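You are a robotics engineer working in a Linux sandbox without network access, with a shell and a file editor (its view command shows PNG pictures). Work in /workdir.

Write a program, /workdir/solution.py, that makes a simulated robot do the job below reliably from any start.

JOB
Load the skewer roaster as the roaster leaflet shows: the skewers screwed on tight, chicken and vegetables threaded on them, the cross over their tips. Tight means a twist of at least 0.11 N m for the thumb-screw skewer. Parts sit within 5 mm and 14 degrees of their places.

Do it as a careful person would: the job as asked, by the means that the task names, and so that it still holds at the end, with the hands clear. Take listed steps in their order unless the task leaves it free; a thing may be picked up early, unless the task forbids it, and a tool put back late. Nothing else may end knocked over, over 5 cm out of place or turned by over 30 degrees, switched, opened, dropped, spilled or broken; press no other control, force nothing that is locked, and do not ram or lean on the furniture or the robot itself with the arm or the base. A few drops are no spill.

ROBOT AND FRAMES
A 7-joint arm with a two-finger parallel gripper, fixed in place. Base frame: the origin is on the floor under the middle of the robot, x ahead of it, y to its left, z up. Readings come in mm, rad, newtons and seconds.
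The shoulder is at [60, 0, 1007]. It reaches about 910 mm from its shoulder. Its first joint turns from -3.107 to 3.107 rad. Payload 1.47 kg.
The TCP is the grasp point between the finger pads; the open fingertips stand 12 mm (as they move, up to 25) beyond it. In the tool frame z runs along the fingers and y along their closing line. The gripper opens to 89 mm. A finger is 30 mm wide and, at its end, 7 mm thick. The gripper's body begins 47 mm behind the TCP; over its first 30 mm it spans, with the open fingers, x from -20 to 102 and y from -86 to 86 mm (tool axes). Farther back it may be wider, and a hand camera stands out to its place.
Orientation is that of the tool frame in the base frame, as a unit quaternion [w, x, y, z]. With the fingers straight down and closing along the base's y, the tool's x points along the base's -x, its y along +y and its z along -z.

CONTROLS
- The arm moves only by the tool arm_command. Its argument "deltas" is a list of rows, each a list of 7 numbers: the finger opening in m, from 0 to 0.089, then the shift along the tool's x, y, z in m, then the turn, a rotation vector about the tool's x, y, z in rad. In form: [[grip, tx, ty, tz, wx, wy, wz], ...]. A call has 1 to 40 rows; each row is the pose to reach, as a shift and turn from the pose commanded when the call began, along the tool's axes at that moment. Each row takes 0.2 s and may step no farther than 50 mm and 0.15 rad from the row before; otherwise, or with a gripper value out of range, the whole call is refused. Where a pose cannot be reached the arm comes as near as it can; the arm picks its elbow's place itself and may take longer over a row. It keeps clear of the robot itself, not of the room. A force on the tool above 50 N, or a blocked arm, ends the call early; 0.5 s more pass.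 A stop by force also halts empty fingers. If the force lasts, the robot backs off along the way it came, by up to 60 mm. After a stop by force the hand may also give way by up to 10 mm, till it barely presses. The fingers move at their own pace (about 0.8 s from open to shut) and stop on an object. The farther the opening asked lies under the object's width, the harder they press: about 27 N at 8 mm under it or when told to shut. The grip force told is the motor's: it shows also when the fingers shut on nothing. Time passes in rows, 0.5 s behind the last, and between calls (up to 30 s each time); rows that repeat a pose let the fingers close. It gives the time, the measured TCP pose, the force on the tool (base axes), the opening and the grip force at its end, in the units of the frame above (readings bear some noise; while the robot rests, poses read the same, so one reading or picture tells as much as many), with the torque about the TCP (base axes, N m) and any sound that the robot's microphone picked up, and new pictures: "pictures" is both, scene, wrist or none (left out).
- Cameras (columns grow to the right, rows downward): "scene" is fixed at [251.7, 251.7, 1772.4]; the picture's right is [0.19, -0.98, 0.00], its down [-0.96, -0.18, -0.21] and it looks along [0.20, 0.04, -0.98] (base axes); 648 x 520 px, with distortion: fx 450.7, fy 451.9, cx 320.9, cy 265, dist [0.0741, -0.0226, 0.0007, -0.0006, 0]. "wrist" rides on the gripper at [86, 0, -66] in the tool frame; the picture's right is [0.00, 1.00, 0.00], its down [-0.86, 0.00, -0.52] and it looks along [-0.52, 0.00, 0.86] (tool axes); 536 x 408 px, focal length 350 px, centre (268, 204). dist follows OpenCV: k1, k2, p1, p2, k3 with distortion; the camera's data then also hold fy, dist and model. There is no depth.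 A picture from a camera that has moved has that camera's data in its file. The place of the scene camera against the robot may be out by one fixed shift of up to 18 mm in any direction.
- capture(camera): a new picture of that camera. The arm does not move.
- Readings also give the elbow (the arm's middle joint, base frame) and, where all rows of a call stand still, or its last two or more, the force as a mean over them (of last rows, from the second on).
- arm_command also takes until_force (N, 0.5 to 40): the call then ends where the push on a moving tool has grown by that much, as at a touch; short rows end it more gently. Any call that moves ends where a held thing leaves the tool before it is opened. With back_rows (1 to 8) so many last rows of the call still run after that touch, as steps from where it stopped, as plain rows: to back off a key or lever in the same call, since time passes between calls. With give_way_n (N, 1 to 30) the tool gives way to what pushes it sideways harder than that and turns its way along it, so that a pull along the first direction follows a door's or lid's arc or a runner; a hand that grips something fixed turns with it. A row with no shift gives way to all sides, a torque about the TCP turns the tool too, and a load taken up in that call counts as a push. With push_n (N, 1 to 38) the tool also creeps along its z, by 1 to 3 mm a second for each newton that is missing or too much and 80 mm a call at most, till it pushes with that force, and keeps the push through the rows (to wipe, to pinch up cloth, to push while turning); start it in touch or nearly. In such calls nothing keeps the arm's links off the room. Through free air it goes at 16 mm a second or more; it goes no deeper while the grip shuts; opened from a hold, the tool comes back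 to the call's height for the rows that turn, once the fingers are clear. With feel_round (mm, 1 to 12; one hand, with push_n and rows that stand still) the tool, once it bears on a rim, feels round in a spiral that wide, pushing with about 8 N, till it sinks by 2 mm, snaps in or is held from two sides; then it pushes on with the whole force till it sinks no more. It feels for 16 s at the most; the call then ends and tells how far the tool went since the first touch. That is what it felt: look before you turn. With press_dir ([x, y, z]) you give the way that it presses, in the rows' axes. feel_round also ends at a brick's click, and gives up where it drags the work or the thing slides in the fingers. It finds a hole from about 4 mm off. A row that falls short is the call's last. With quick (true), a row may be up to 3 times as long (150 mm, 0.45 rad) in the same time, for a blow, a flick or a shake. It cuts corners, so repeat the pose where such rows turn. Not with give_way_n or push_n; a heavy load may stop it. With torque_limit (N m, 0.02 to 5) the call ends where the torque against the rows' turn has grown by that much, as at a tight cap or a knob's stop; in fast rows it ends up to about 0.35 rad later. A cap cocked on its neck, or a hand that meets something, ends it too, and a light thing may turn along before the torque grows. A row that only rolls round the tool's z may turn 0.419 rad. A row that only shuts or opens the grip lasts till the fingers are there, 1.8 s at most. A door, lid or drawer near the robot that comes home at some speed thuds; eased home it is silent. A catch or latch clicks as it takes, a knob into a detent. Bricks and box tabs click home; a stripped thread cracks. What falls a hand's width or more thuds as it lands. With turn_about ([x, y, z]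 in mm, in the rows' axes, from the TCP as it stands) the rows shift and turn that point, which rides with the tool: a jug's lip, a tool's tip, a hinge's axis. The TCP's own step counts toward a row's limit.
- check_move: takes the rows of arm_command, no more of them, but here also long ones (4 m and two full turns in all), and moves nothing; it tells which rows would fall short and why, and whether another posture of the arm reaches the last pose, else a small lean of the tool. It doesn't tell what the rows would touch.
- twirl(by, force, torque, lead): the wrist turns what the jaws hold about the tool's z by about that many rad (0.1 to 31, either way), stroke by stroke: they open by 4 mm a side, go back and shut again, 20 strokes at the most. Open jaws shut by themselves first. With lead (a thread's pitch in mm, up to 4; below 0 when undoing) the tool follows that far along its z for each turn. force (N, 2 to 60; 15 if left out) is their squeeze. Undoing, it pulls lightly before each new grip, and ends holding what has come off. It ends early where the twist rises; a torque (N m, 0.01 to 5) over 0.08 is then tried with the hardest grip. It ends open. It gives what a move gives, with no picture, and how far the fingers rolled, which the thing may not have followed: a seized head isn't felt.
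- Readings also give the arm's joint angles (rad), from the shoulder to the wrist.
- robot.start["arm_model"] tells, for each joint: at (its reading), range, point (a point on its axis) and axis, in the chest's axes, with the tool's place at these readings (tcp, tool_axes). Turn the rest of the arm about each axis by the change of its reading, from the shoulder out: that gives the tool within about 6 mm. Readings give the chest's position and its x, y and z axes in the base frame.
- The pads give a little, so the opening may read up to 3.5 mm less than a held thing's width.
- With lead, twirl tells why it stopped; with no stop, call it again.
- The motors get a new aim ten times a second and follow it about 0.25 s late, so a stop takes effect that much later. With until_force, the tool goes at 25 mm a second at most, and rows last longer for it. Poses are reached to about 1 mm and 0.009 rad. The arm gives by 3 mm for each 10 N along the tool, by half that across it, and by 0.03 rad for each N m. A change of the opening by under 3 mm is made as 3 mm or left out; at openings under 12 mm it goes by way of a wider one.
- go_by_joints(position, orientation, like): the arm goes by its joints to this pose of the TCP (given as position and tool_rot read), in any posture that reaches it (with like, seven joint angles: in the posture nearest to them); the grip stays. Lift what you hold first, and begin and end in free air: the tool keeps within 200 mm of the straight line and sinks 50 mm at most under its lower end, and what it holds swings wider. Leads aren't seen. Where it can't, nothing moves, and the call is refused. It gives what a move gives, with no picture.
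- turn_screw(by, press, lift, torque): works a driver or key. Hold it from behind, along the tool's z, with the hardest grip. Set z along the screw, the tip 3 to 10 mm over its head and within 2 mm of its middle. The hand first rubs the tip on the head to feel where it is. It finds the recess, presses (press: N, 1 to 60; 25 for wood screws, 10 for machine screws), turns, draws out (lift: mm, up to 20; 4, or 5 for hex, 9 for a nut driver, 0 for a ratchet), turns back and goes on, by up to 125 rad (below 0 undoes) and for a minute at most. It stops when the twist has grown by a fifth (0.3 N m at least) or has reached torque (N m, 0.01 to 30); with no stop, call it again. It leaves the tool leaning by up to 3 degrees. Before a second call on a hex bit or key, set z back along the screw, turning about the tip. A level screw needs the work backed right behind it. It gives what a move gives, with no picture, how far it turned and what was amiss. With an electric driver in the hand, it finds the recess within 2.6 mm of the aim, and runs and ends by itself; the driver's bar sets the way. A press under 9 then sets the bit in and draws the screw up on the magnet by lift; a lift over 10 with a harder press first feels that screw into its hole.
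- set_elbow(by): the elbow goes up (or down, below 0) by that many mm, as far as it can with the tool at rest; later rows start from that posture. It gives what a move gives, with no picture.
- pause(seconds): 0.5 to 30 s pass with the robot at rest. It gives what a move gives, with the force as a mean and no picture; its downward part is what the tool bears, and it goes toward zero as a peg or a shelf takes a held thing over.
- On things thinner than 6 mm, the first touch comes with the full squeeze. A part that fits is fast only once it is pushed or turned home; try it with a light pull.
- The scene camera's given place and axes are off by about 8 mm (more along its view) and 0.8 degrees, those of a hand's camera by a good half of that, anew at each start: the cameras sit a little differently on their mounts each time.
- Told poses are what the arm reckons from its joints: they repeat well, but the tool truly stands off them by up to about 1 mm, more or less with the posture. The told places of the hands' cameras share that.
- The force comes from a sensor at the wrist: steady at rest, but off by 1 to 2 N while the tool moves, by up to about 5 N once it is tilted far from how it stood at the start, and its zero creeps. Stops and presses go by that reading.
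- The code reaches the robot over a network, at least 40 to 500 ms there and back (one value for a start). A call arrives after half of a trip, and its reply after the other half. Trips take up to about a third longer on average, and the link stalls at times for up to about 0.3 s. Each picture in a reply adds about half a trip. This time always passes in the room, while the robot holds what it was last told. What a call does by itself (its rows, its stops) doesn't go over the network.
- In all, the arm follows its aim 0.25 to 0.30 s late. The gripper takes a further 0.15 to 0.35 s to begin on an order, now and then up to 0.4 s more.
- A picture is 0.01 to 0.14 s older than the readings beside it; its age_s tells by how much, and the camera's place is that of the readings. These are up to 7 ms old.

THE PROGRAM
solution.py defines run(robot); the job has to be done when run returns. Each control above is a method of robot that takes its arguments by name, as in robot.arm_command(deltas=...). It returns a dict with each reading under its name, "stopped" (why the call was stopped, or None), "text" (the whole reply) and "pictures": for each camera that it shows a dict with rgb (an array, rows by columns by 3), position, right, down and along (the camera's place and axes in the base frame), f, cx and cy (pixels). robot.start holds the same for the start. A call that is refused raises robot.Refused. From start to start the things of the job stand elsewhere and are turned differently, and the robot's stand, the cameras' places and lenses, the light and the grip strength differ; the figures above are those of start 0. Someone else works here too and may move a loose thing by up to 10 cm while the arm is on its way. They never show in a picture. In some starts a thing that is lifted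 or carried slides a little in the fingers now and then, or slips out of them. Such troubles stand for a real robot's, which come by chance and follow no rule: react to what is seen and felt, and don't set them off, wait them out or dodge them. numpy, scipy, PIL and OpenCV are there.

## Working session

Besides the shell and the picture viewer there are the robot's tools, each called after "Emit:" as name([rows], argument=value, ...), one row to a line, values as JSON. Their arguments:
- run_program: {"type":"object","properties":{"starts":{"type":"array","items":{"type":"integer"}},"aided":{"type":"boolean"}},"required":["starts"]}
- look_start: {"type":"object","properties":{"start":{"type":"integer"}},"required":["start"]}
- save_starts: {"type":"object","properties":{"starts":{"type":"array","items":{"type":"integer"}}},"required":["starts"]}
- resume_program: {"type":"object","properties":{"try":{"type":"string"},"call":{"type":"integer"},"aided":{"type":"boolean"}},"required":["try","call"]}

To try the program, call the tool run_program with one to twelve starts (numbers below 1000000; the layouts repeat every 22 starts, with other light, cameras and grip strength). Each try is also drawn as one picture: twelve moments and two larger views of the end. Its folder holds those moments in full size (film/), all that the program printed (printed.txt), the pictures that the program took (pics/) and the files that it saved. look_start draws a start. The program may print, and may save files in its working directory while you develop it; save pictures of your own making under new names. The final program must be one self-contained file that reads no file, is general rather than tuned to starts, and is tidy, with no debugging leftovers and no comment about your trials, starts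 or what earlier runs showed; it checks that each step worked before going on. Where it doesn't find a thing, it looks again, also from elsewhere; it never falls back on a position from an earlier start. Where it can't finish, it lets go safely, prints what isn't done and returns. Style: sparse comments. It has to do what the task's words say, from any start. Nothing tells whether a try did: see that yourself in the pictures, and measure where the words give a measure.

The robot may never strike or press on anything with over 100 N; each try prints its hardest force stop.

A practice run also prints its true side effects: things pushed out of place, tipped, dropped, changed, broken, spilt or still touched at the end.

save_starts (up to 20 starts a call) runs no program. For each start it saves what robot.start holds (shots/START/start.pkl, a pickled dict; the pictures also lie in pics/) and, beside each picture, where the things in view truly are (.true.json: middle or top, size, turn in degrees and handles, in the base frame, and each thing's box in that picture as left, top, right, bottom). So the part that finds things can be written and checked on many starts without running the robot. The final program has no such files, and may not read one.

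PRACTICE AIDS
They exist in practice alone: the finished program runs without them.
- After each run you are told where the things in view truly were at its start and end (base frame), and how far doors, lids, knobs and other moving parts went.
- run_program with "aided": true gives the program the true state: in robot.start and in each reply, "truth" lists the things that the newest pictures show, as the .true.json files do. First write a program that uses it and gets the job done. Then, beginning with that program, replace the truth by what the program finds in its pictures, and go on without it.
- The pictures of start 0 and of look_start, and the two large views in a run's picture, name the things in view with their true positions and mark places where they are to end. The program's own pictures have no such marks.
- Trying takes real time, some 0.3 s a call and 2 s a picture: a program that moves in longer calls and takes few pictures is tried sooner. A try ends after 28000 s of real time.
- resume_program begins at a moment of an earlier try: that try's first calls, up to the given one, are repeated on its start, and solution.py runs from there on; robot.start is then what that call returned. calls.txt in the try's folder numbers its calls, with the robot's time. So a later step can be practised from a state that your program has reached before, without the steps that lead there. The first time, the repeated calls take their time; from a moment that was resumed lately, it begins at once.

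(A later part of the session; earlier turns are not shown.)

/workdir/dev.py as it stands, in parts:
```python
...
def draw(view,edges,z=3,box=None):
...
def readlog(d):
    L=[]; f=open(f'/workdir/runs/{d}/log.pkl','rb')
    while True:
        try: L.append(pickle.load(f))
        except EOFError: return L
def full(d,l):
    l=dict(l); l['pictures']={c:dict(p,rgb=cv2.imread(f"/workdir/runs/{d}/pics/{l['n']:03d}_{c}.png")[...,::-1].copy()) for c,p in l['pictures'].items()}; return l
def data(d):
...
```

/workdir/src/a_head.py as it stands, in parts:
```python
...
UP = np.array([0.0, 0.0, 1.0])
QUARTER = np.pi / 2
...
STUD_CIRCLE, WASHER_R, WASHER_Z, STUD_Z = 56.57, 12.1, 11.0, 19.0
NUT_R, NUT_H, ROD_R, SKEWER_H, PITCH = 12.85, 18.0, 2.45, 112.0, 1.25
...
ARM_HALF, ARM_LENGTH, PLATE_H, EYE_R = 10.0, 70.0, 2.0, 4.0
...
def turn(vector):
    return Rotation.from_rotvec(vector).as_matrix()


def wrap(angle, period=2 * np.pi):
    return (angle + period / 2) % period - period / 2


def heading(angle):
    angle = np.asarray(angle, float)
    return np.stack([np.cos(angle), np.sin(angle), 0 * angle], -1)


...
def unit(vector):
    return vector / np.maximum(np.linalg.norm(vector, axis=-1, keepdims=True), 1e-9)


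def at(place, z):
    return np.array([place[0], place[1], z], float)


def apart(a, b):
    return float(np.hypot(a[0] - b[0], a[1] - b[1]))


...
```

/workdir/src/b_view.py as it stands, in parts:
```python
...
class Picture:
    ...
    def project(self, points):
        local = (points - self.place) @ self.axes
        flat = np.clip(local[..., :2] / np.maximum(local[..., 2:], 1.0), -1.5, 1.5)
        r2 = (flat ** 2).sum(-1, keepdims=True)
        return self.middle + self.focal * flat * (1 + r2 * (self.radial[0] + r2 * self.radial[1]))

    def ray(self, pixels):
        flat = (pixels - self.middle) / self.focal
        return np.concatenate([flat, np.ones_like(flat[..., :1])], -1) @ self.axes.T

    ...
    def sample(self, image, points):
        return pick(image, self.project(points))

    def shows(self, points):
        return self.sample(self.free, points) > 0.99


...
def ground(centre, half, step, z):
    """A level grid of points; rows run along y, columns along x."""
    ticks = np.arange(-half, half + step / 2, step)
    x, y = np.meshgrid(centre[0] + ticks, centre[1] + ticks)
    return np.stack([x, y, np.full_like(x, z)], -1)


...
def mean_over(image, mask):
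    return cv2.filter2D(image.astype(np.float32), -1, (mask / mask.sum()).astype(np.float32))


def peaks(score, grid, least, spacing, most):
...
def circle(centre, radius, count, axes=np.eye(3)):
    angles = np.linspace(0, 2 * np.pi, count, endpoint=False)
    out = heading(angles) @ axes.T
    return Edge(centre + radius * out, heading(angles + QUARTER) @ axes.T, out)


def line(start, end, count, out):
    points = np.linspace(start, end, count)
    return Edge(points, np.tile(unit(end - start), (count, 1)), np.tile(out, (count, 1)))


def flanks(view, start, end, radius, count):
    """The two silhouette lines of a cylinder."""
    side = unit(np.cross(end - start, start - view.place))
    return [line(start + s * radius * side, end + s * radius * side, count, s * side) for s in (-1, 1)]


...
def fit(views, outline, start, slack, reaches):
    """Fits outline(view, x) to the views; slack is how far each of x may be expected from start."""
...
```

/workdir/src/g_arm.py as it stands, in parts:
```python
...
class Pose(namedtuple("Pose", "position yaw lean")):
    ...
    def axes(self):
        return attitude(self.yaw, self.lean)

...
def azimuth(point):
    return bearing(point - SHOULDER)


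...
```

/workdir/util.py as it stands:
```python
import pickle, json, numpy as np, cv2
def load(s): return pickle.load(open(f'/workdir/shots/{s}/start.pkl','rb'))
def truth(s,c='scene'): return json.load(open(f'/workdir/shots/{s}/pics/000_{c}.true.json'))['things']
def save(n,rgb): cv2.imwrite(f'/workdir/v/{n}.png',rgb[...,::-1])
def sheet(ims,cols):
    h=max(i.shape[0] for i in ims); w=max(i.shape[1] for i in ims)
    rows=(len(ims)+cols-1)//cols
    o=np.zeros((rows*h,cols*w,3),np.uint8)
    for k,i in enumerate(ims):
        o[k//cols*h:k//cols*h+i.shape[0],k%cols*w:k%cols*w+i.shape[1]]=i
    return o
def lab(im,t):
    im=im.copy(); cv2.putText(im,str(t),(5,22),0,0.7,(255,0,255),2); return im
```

```bash
cd /workdir; for s in 7 13 21 25 30 34; do echo == $s; grep -E "Fit|END" runs/014_start$s/log.txt | cut -c1-150; python - <<E
from dev import *
L=readlog('014_start$s'); print(np.array([l['joint angles'][2] for l in L[::2]]).round(1))
E
done
```

```text
== 7
10 Fit(x=array([507.4 , 267.59, 739.38,   1.57]), support=np.float64(0.9886449659348978), seen=np.int64(1321)) [ 1.76  0.69 -6.76]
53 END calls 53 sim 100.8 cpu 1.383
[-0.1 -0.1 -0.2 -0.2 -0.2 -0.4 -0.2 -0.2 -0.5 -0.5 -0.9 -0.5 -0.5 -0.6 -0.3 -0.5 -0.7 -0.7 -0.4 -0.1 -0.2 -0.2 -0.4 -0.2 -0.5 -0.3 -0.5]
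== 13
9 Fit(x=array([473.  , 232.34, 739.99,  -0.  ]), support=np.float64(0.9825757575757575), seen=np.int64(1320)) [-1.63  4.8   1.76]
49 END calls 49 sim 92.6 cpu 1.301
[ 0.  -0.2 -0.3 -0.1 -0.2 -0.3 -0.3 -0.3 -0.5 -0.8 -0.5 -0.5 -0.7 -0.3 -0.5 -0.5 -0.7 -0.4 -0.2 -0.2 -0.5 -0.1 -0.5 -0.5 -0.5]
== 21
9 Fit(x=array([447.82, -70.27, 739.85,   0.79]), support=np.float64(0.9893858984078847), seen=np.int64(1319)) [ 3.07 -0.29 -7.62]
51 END calls 51 sim 107.6 cpu 1.366
[-1.1 -1.  -0.6 -0.3 -0.2 -0.9 -0.9 -0.9 -0.8 -1.2 -1.2 -1.2 -0.8 -0.8 -1.  -1.7 -1.6 -1.9 -1.9 -1.8 -1.6 -1.6 -1.4 -1.5 -1.3 -1.3]
== 25
10 Fit(x=array([436.78, 267.43, 739.6 ,   0.  ]), support=np.float64(0.9840425531914894), seen=np.int64(1316)) [ 5.94  5.42 -6.34]
49 END calls 49 sim 93.6 cpu 1.276
[-1.1 -1.2 -0.9 -0.8 -0.9 -0.9 -0.9 -0.9 -1.3 -1.3 -1.6 -1.8 -1.5 -1.5 -0.8 -1.  -0.5 -0.2 -0.1 -0.2 -0.4 -0.3 -0.5 -0.4 -0.4]
== 30
13 Fit(x=array([472.01, 373.23, 739.15,   0.  ]), support=np.float64(0.9893536121673003), seen=np.int64(1315)) [ -0.43   1.26 -11.48]
48 END calls 48 sim 100.2 cpu 1.257
[ 0.1  0.2  0.2  0.1  0.1 -0.  -0.2  0.   0.1 -0.2 -0.6 -0.2 -0.4 -0.1 -0.3 -0.5 -0.5 -0.2  0.2  0.1 -0.3  0.  -0.3 -0.1 -0.3]
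== 34
10 Fit(x=array([508.6 , 268.39, 739.45,   1.57]), support=np.float64(0.97), seen=np.int64(1300)) [ 2.64 -1.68 -1.98]
52 END calls 52 sim 104.2 cpu 1.436
[ 0.  -0.1 -0.2 -0.2 -0.2 -0.4 -0.2 -0.2 -0.5 -0.8 -0.4 -0.6 -0.2 -0.5 -0.7 -0.7 -0.4 -0.1 -0.  -0.  -0.   0.2  0.2 -0.2 -0.1 -0.1 -0.2]
```

```bash
cd /workdir; ls src runs | tr '\n' ' '; python - <<'E'
from dev import *
ims=[]
for s in (7,13,18,21,25,30,34):
    T,V,m,r=data(f'014_start{s}')
    for tag,k in (('tools',1),('skewer',1),('cross',1),('food',1),('chicken',1)):
        v=[v for v in V if v.tag==tag][k]; ims.append(lab(cv2.resize(v.rgb.astype(np.uint8),None,fx=.6,fy=.6,interpolation=cv2.INTER_AREA),f'{s}'))
save('a',sheet(ims,5))
E
```

```text
runs: 003_start0 004_start0 005_start0 005_start1 005_start5 006_start0 007_start0 008_start0 009_start0 010_start0 011_start0 012_start0 013_start0 014_start13 014_start18 014_start2 014_start21 014_start25 014_start30 014_start34 014_start7  src: a_head.py b_view.py c_dish.py g_arm.py [ WARN:0@0.240] global loadsave.cpp:275 findDecoder imread_('/workdir/runs/014_start7/pics/005_wrist.png'): can't open/read file: check file path/integrity
Traceback (most recent call last):
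  File "<stdin>", line 4, in <module>
  File "/workdir/dev.py", line 31, in data
    v=View(full(d,l),m); v.tag=l['tag']; v.n=l['n']; v.truth=l.get('truth'); V.append(v)
           ~~~~^^^^^
  File "/workdir/dev.py", line 26, in full
    l=dict(l); l['pictures']={c:dict(p,rgb=cv2.imread(f"/workdir/runs/{d}/pics/{l['n']:03d}_{c}.png")[...,::-1].copy()) for c,p in l['pictures'].items()}; return l
                                           ~~~~~~~~~~~~~~~~~~~~~~~~~~~~~~~~~~~~~~~~~~~~~~~~~~~~~~~~~~^^^^^^^^^^
TypeError: 'NoneType' object is not subscriptable
```

View /workdir/v/a.png

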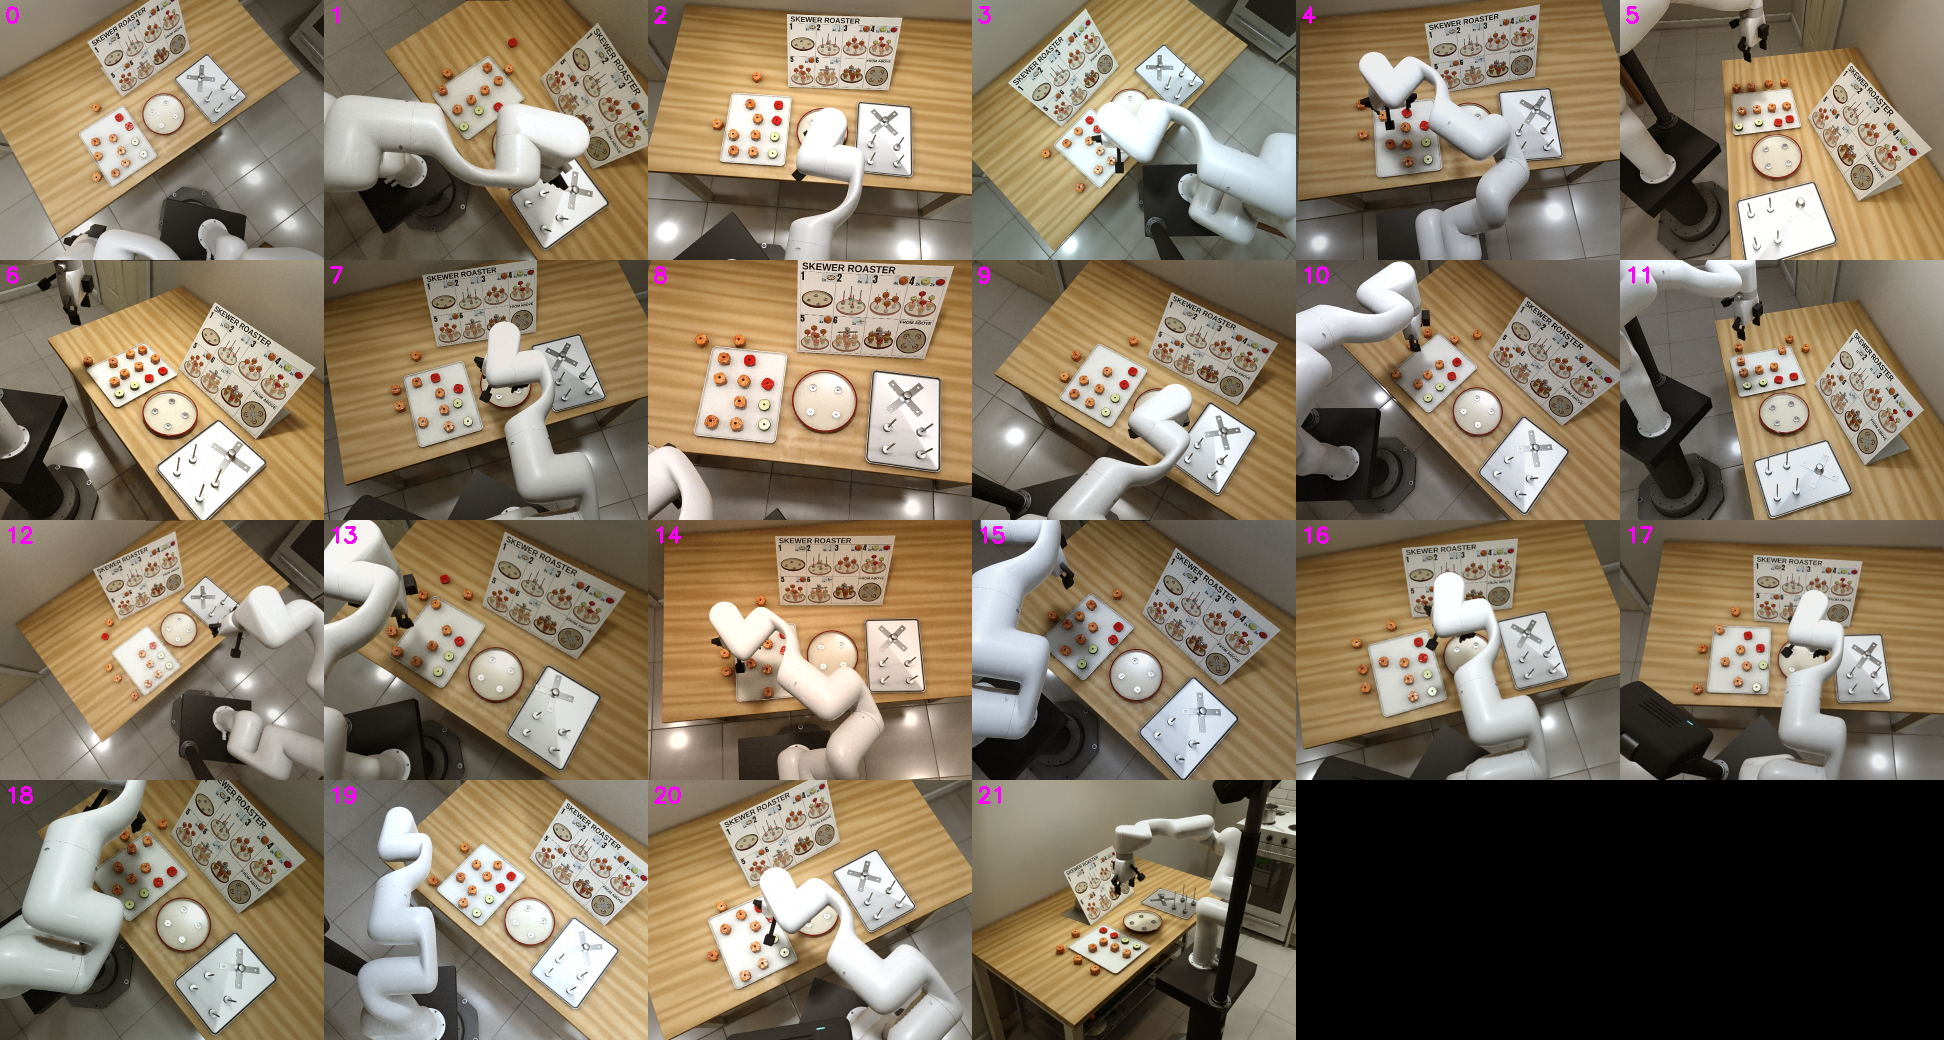

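```bash
cd /workdir; ls runs/014_start7/pics | grep png | tr '\n' ' '; python - <<'E'
s=open('dev.py').read()
s=s.replace("""        except EOFError: return L
""","""        except EOFError: break
    for c in ('wrist','scene'):
        fs=sorted(glob.glob(f'/workdir/runs/{d}/pics/*_{c}.png'),key=lambda f:int(f.split('/')[-1].split('_')[0])); ls=[l for l in L if c in l['pictures']]
        for l,f in zip(ls[::-1],fs[::-1]): l['pictures'][c]['file']=f
    return L
""").replace('''f"/workdir/runs/{d}/pics/{l['n']:03d}_{c}.png"''',"p['file']")
open('dev.py','w').write(s)
E
python - <<'E'
from dev import *
print([(l['n'],l['pictures']['wrist'].get('file','')[-13:-10]) for l in readlog('014_start7') if 'wrist' in l['pictures']])
ims=[]
for s in (7,13,18,21,25,30,34):
    T,V,m,r=data(f'014_start{s}')
    for tag,k in (('tools',1),('skewer',1),('cross',1),('food',1),('chicken',1)):
        v=[v for v in V if v.tag==tag][k]; ims.append(lab(cv2.resize(v.rgb.astype(np.uint8),None,fx=.6,fy=.6,interpolation=cv2.INTER_AREA),f'{s}'))
save('b',sheet(ims,5))
E
```

```text
000_scene.png 000_wrist.png 002_wrist.png 006_wrist.png 010_wrist.png 012_wrist.png 017_wrist.png 022_wrist.png 025_wrist.png 030_wrist.png 033_wrist.png 037_wrist.png 039_wrist.png 043_wrist.png 047_wrist.png 050_wrist.png 055_wrist.png 057_wrist.png 060_wrist.png 062_wrist.png 065_wrist.png 067_wrist.png [(0, '000'), (2, '002'), (5, '006'), (8, '010'), (10, '012'), (14, '017'), (18, '022'), (20, '025'), (24, '030'), (26, '033'), (29, '037'), (31, '039'), (34, '043'), (37, '047'), (39, '050'), (43, '055'), (45, '057'), (47, '060'), (49, '062'), (51, '065'), (53, '067')]
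```

View /workdir/v/b.png

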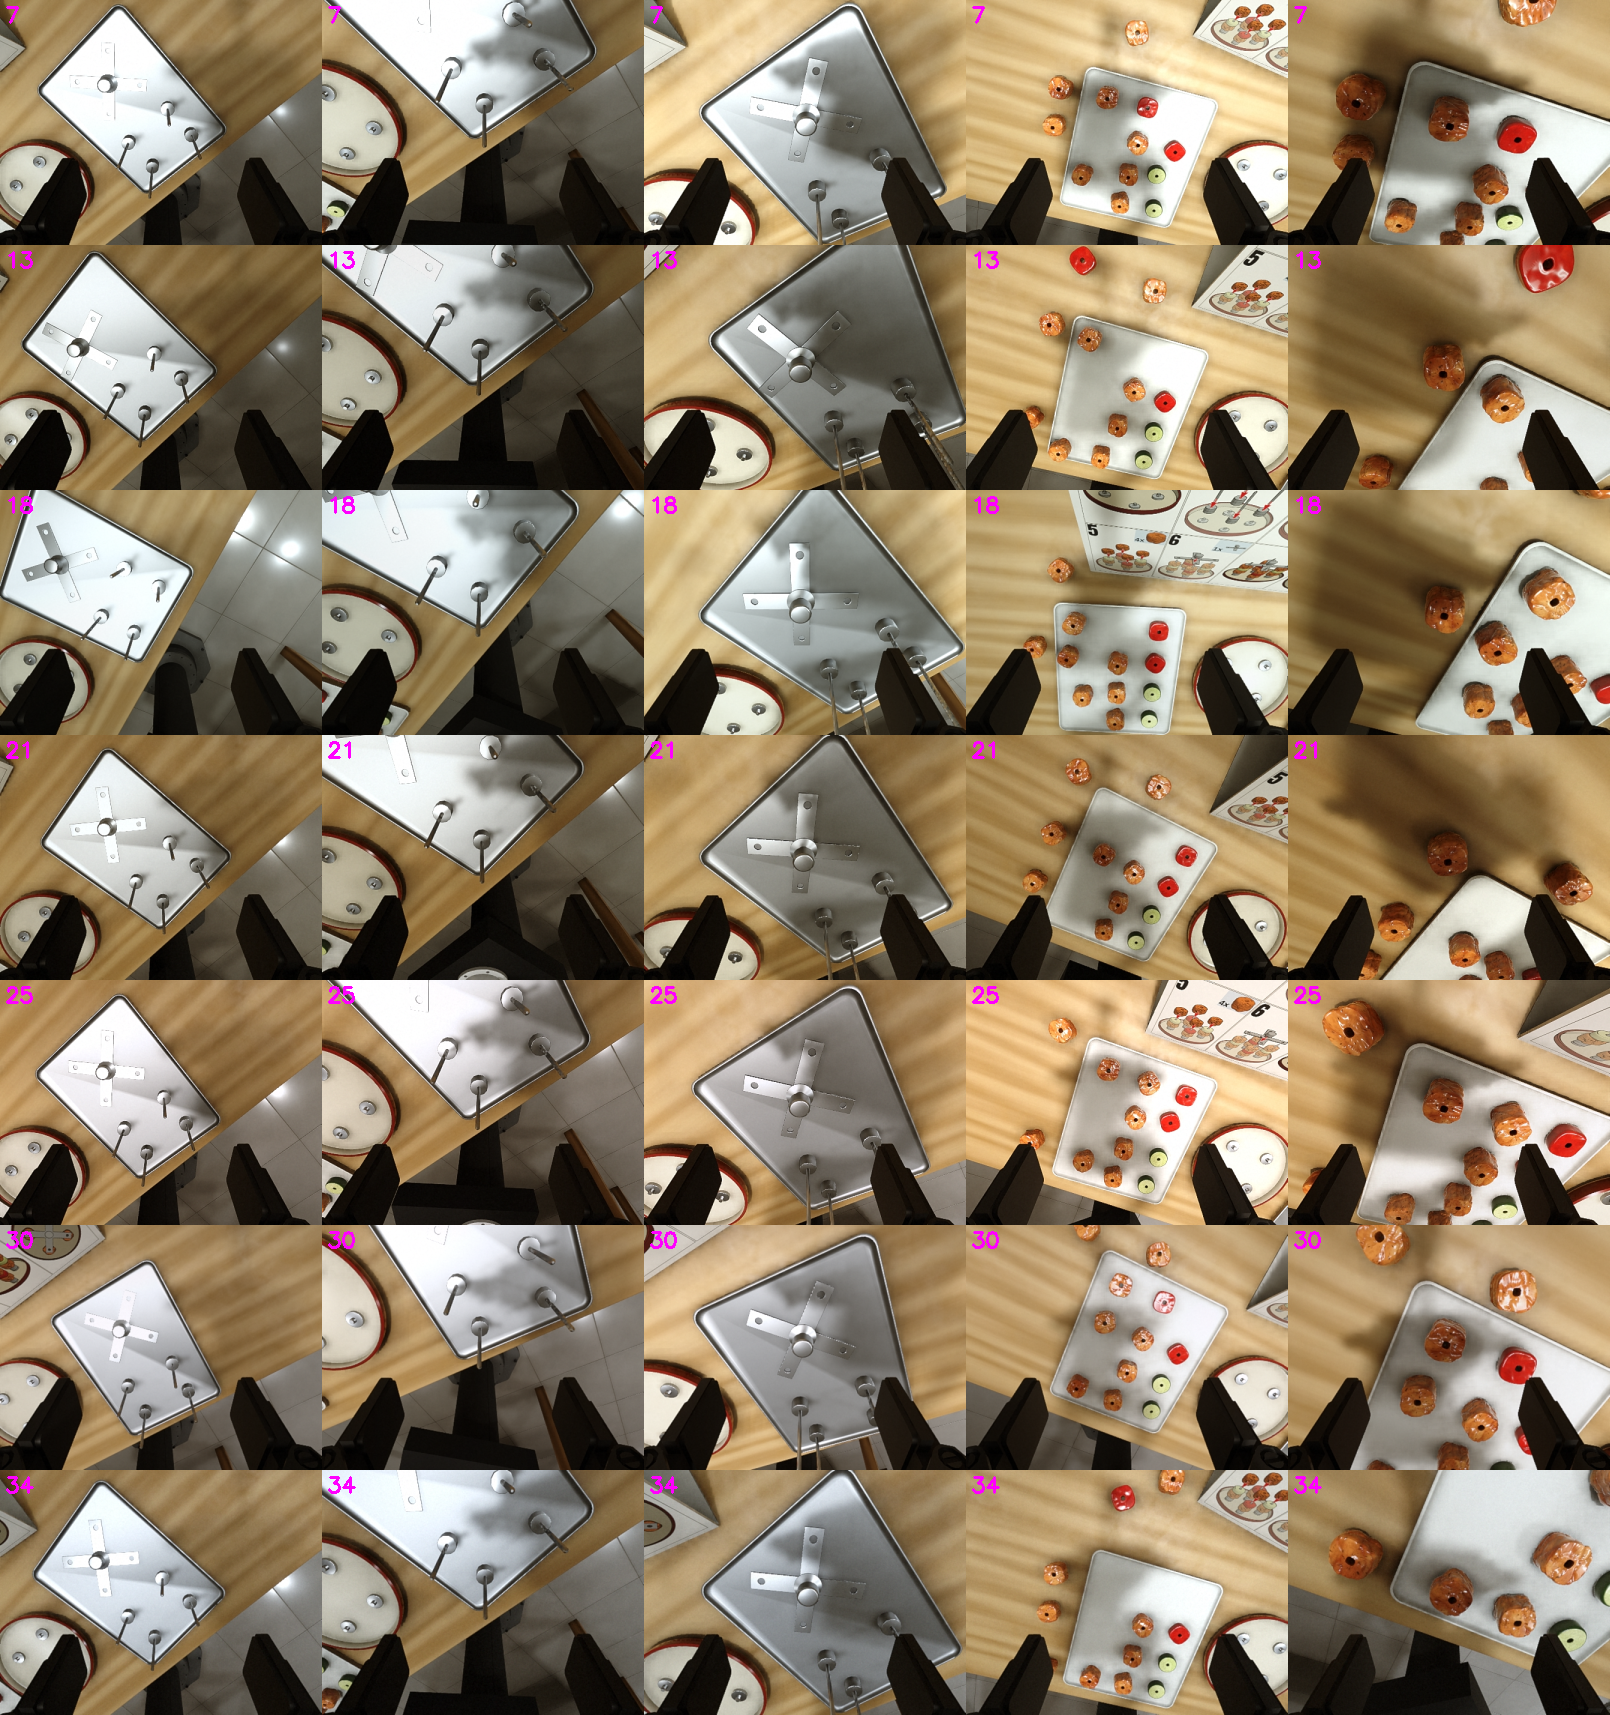

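```bash
cd /workdir; cat > src/d_steel.py <<'E'
# ---------------------------------------------------------------- skewers and the cross

def slopes(view):
    """The picture's gradient, relative to its brightness."""
    image = cv2.GaussianBlur(np.log(view.rgb + 25), (0, 0), 0.7)
    return cv2.Sobel(image, -1, 1, 0) / 8, cv2.Sobel(image, -1, 0, 1) / 8


def upright_edges(view):
    """From 0 to 1: how clearly each pixel lies on an edge that is upright in the room."""
    rows, columns = np.indices(view.grey.shape)
    points = view.place + 300 * view.ray(np.stack([columns, rows], -1))
    up = unit(view.project(points + UP) - view.project(points))
    dx, dy = slopes(view)
    across = np.abs(dx * up[..., 1:] - dy * up[..., :1]).max(2)
    along = np.abs(dx * up[..., :1] + dy * up[..., 1:]).max(2)
    return cv2.dilate(np.clip((across - 2 * along) / 0.04, 0, 1).astype(np.float32), np.ones((2, 2)))


def find_rods(views, centre, half, floor):
    """Feet of upright skewers: places over which several views show both flanks of a rod."""
    grid = ground(centre, half, 1.5, floor)
    total, weight = np.zeros((2,) + grid.shape[:2])
    for view in views:
        edges = upright_edges(view)
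        side = ROD_R * unit(np.cross(grid - view.place, UP))
        aside = np.linalg.norm((grid - view.place)[..., :2], axis=-1) > 25
        for height in np.linspace(NUT_H + 8, SKEWER_H - 10, 7):
            points = grid + height * UP
            shown = view.shows(points) & aside
            total += shown * np.minimum(view.sample(edges, points + side), view.sample(edges, points - side))
            weight += shown
    return peaks(total / np.maximum(weight, 14), grid, 0.4, 24, 12)


def rod_outline(view, foot, axis=UP, low=NUT_H + 5, high=SKEWER_H - 8, count=16):
    return flanks(view, foot + low * axis, foot + high * axis, ROD_R, count)


def nut_outline(view, foot, axes=np.eye(3)):
    axis = axes[:, 2]
    top, bottom = circle(foot + NUT_H * axis, NUT_R - 0.2, 24, axes), circle(foot, NUT_R - 0.2, 24, axes)
    near = (view.place - bottom.points) @ np.cross(axis, np.cross(view.place - foot, axis))
    return [top, bottom._replace(shown=(unit(view.place - foot) * bottom.out).sum(1) > 0.1)] + flanks(
        view, foot + 3 * axis, foot + (NUT_H - 3) * axis, NUT_R - 0.2, 4)


def fit_skewer(views, foot):
    """Where an upright skewer's foot stands."""
    x = fit(views, rod_outline, foot, (5, 5, 0.01), (4, 2)).x
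    return fit(views, lambda view, x: rod_outline(view, x) + nut_outline(view, x), x, (5, 5, 5), (4, 2))


def plate_outline(top, axes):
    """The cross's flat part: the sides and ends of its arms, and their eyes."""
    edges = []
    for k in range(4):
        along, across = heading(k * QUARTER) @ axes.T, heading((k + 1) * QUARTER) @ axes.T
        end = top + ARM_LENGTH * along
        edges += [line(top + 22 * along + side * ARM_HALF * across, end - 2 * along + side * ARM_HALF * across,
                       10, side * across) for side in (-1, 1)]
        edges += [line(end - 7 * across, end + 7 * across, 4, along), circle(top + STUD_CIRCLE * along, EYE_R, 12, axes)]
    return edges


def find_cross(views, centre, half, floor):
    """The best place and yaw for the cross's outline, and how much of it shows there."""
    step = 1.5
    grid = ground(centre, half + 75, step, floor + PLATE_H)
    images = [cv2.GaussianBlur(np.log(view.sample(view.grey, grid) + 25), (0, 0), 0.6) for view in views]
    gradients = [(cv2.Sobel(image, -1, 1, 0) / 8, cv2.Sobel(image, -1, 0, 1) / 8) for image in images]
    shown = [cv2.erode(view.shows(grid).astype(np.uint8), np.ones((5, 5))) for view in views]
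    best = (None, -1.0)
    for yaw in np.radians(np.arange(0, 90, 3)):
        edges = plate_outline(np.zeros(3), turn(yaw * UP))
        score = 1.0
        for k in range(4):
            kernel = np.zeros((101, 101), np.float32)
            for edge in edges[4 * k:4 * k + 2]:
                ends = (edge.points[[0, -1], :2] / step + 50) * 16
                cv2.line(kernel, *map(tuple, ends.astype(int)), 1.0, 1, cv2.LINE_8, 4)
            c, s = np.cos(yaw + k * QUARTER), np.sin(yaw + k * QUARTER)
            clear = sum(np.clip((np.abs(c * dy - s * dx) - 2 * np.abs(c * dx + s * dy)) / 0.015, 0, 1) * mask
                        for (dx, dy), mask in zip(gradients, shown))
            score = score * (np.maximum(mean_over(clear / np.maximum(sum(shown), 1), kernel), 0) + 0.05)
        place, value = peaks(score ** 0.25, grid, -1, 1, 1)[0]
        if value > best[1]:
            best = (np.r_[place, yaw], value)
    return best


def fit_cross(views, cross):
    """The middle of the plate's top and its yaw."""
    return fit(views, lambda view, x: plate_outline(x[:3], turn(x[3] * UP)), cross, (5, 5, 3, 0.1), (6, 3, 2))


E
cat > t3.py <<'E'
from dev import *
import os
def cached(s):
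    return data(f'014_start{s}')
for s in (2,7,13,18,21,25,30,34):
    T,V,m,r=cached(s); W=[v for v in V if v.tag=='tools']; d=r.x; c=d[:3]-290*heading(azimuth(d[:3])+QUARTER)
    S=[np.array(t['centre']) for t in T if 'skewer' in t['name']]
    t=time.time(); F=find_rods(W,c,240,d[2]+4); t1=time.time()-t
    print(s,round(t1,1),[(round(min(apart(p,q) for q in S),1),round(sc,2)) for p,sc in F])
    for p,sc in F[:6]:
        f=fit_skewer(W,p); q=min(S,key=lambda q:apart(q,p)); print('   ',f.x-at(q,744),round(f.support,2),f.seen,end='')
    f=fit_skewer([v for v in V if v.tag=='skewer'],at(S[0],744)); print('\n  close',f.x-at(S[0],744),round(f.support,2))
    C=[t for t in T if 'cross' in t['name']][0]
    for tag,half in (('tools',240),('cross',60)):
        W=[v for v in V if v.tag==tag]; t=time.time(); x,sc=find_cross(W,c if tag=='tools' else C['centre'],half,d[2]+4); t1=time.time()-t
        f=fit_cross(W,x); print('  cross',tag,round(t1,1),round(sc,2),f.x[:3]-at(C['centre'],744),round(np.degrees(wrap(f.x[3]-np.radians(C['yaw']+45),QUARTER)),1),round(f.support,2))
E
python t3.py
```

```text
2 0.6 [(1.6, 1.0), (67.7, 0.99), (0.6, 0.97), (0.8, 0.93), (146.7, 0.71), (172.2, 0.67), (118.9, 0.66), (67.5, 0.64), (56.0, 0.62), (89.8, 0.57), (194.9, 0.52), (126.3, 0.5)]
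    [ 0.58 -0.56  0.05] 0.95 216    [50.01 46.15  0.52] 0.95 216    [ 0.16  0.21 -1.1 ] 0.93 215    [-0.14 -0.81 -0.23] 0.95 220    [136.82  51.62  -0.01] 0.37 217    [159.37  73.43  -7.35] 0.39 221
  close [ 0.14 -0.42 -0.6 ] 0.89
  cross tools 1.3 0.78 [-0.27 -0.76  1.28] 0.6 0.71
  cross cross 0.3 0.74 [ 0.56 -0.47  1.23] 0.5 0.81
7 0.6 [(69.3, 0.99), (1.5, 0.97), (1.7, 0.86), (0.8, 0.86), (107.7, 0.71), (75.3, 0.7), (174.8, 0.69), (142.4, 0.69), (57.8, 0.69), (199.3, 0.62), (129.8, 0.61), (115.8, 0.54)]
    [48.74 47.48  0.  ] 0.97 219    [-0.18 -0.09  0.26] 0.98 218    [-0.6   0.62 -0.76] 0.92 218    [-0.57  0.09 -0.49] 0.95 222    [103.3   23.65   4.34] 0.58 217    [76.14 -1.6   0.6 ] 0.48 219
  close [-0.73 -0.2  -1.84] 0.91
  cross tools 1.2 0.69 [-0.6   0.08  1.16] -0.3 0.73
  cross cross 0.3 0.79 [-0.55  0.33  2.21] -0.2 0.71
13 0.6 [(69.2, 1.0), (0.8, 0.98), (1.7, 0.87), (0.2, 0.81), (174.8, 0.64), (105.3, 0.64), (141.4, 0.64), (84.2, 0.61), (59.3, 0.59), (200.6, 0.58), (119.5, 0.5), (56.2, 0.49)]
    [49.77 47.37  0.71] 0.96 219    [0.24 0.34 0.41] 0.97 218    [0.83 0.18 0.68] 0.96 219    [ 0.27  0.15 -0.03] 0.95 221    [159.16  73.6    0.85] 0.41 207    [103.26  19.17   4.81] 0.33 212
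  close [ 0.32  0.13 -0.88] 0.92
  cross tools 1.1 0.73 [ 0.58 -0.29  3.08] -0.1 0.81
  cross cross 0.3 0.7 [0.14 0.05 2.35] -0.1 0.61
18 0.6 [(0.7, 0.97), (67.0, 0.96), (0.5, 0.95), (0.7, 0.93), (150.2, 0.58), (159.0, 0.57), (131.2, 0.49), (180.9, 0.49), (95.2, 0.48), (132.4, 0.46), (142.3, 0.46), (103.9, 0.46)]
    [-0.51 -1.1   0.28] 0.94 220    [67.7  -3.23 -0.49] 0.93 219    [-0.36 -0.05 -0.12] 0.94 213    [-0.29  0.04 -0.12] 0.98 219    [ 24.64 159.24  -4.67] 0.49 148    [146.96 -61.53   3.33] 0.4 188
  close [-0.44  0.07 -0.77] 0.93
  cross tools 1.2 0.81 [-0.14 -0.11  1.86] 0.3 0.69
  cross cross 0.3 0.74 [ 0.18 -0.25  2.45] 0.4 0.67
21 0.6 [(68.2, 0.99), (1.2, 0.97), (1.1, 0.86), (1.6, 0.83), (150.9, 0.65), (180.1, 0.62), (89.5, 0.61), (204.2, 0.57), (110.9, 0.57), (132.2, 0.56), (176.1, 0.56), (72.0, 0.52)]
    [67.23  3.87  0.83] 0.93 219    [ 0.03 -0.38  0.84] 0.96 220    [-0.7  -0.37  0.38] 0.89 217    [ 0.12 -0.47  0.67] 0.95 223    [-28.42 158.53  -4.83] 0.48 149    [176.71 -44.45   0.56] 0.49 206
  close [ 0.31 -0.52 -0.11] 0.91
  cross tools 1.2 0.81 [-0.12 -0.81  2.48] 0.6 0.81
  cross cross 0.3 0.77 [-0.17 -0.89  2.27] 0.6 0.65
25 0.6 [(67.7, 1.0), (1.6, 0.91), (1.6, 0.86), (1.1, 0.76), (85.1, 0.71), (119.7, 0.71), (60.1, 0.7), (203.1, 0.67), (142.9, 0.67), (69.5, 0.67), (167.1, 0.61), (98.3, 0.52)]
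    [51.06 45.01  0.51] 0.95 220    [-0.13  0.04  0.29] 0.95 220    [-0.12  0.1   0.69] 0.93 219    [-0.22  0.09 -0.05] 0.95 222    [84.76 -0.27  0.28] 0.49 219    [114.95  26.62   1.4 ] 0.51 218
  close [-0.37  0.29 -1.03] 0.95
  cross tools 1.1 0.74 [-0.3  -0.11  1.79] 0.5 0.81
  cross cross 0.3 0.79 [-0.26  0.35  2.31] 0.4 0.65
30 0.6 [(2.2, 0.93), (0.4, 0.88), (1.1, 0.87), (1.2, 0.8), (131.5, 0.73), (276.8, 0.69), (101.7, 0.64), (81.5, 0.58), (108.7, 0.5), (252.5, 0.49), (67.3, 0.48), (147.8, 0.44)]
    [-0.26 -0.7  -0.94] 0.94 220    [-0.46  0.08 -0.85] 0.97 222    [-1.17 -0.04 -0.68] 0.95 220    [-0.85 -0.77 -0.97] 0.93 221    [126.12  38.29   1.13] 0.47 212    [198.   196.16  -2.7 ] 0.34 202
  close [-0.51  0.24 -1.05] 0.89
  cross tools 1.1 0.73 [-0.38  0.03  1.57] 0.5 0.88
  cross cross 0.3 0.76 [0.08 0.23 2.65] 0.4 0.7
34 0.6 [(2.1, 0.96), (0.5, 0.93), (1.6, 0.86), (1.1, 0.79), (134.4, 0.68), (57.3, 0.65), (72.0, 0.63), (107.7, 0.6), (63.0, 0.59), (60.2, 0.55), (132.8, 0.54), (55.7, 0.53)]
    [1.15 0.83 0.26] 0.96 220    [ 0.47  0.73 -0.04] 0.94 218    [ 0.52  0.99 -0.59] 0.91 222    [ 1.3   0.97 -0.6 ] 0.95 219    [-113.13   73.63   -2.66] 0.47 150    [ 42.79 -38.66   0.01] 0.47 218
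  close [ 0.43  1.4  -1.27] 0.93
  cross tools 1.1 0.81 [0.79 0.63 2.56] -0.1 0.73
  cross cross 0.3 0.78 [0.82 1.   2.26] -0.0 0.68
```

```bash
cd /workdir; cat > t4.py <<'E'
from dev import *
import dev
ims=[]
for s in (7,18,25,34):
    T,V,m,r=data(f'014_start{s}'); C=[t for t in T if 'cross' in t['name']][0]
    W=[v for v in V if v.tag=='cross']; x,sc=find_cross(W,C['centre'],40,744); f=fit_cross(W,x)
    def o(view,x):
        dev.ARM_HALF,dev.ARM_LENGTH,dev.EYE_R,dev.STUD_CIRCLE=x[4:8]
        return plate_outline(x[:3],turn(x[3]*UP))+[circle(x[:3]+x[8]*UP,x[9],24)]
    g=fit(W,o,np.r_[f.x,10,70,4,56.57,31,10],(5,5,3,.1,3,5,3,3,3,3),(8,4,2)); print(g.x,g.support)
    if s in (18,34):
        for v in W: ims.append(draw(v,o(v,g.x),2.5,(620,620)))
    dev.ARM_HALF,dev.ARM_LENGTH,dev.EYE_R,dev.STUD_CIRCLE=10,70,4,56.57
save('a',sheet(ims[:3],3))
ims=[]
for s in (7,18,21,30):
    T,V,m,r=data(f'014_start{s}')
    for name in ('chicken','pepper','courg'):
        q=np.array([t for t in T if name in t['name']][0]['centre'])
        for v in [v for v in V if v.tag==name]:
            ims.append(cv2.resize(cv2.getRectSubPix(v.rgb.astype(np.uint8),(100,100),tuple(map(float,v.project(q)))),None,fx=2.6,fy=2.6,interpolation=cv2.INTER_CUBIC))
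save('b',sheet(ims,6))
E
python t4.py
```

```text
[725.52 122.29 746.03  -0.02  10.7   69.23   4.39  56.64  31.58  11.02] 0.9791666666666666
[ 495.99 -467.22  745.83    0.76   10.82   69.53    4.37   56.83   31.5    11.04] 0.9464285714285714
[656.82 114.21 745.88   1.51  10.76  69.47   4.36  56.81  31.49  11.09] 0.9583333333333334
[717.71 144.11 746.11   0.1   10.73  69.24   4.38  56.57  31.28  10.96] 0.9494047619047619
```

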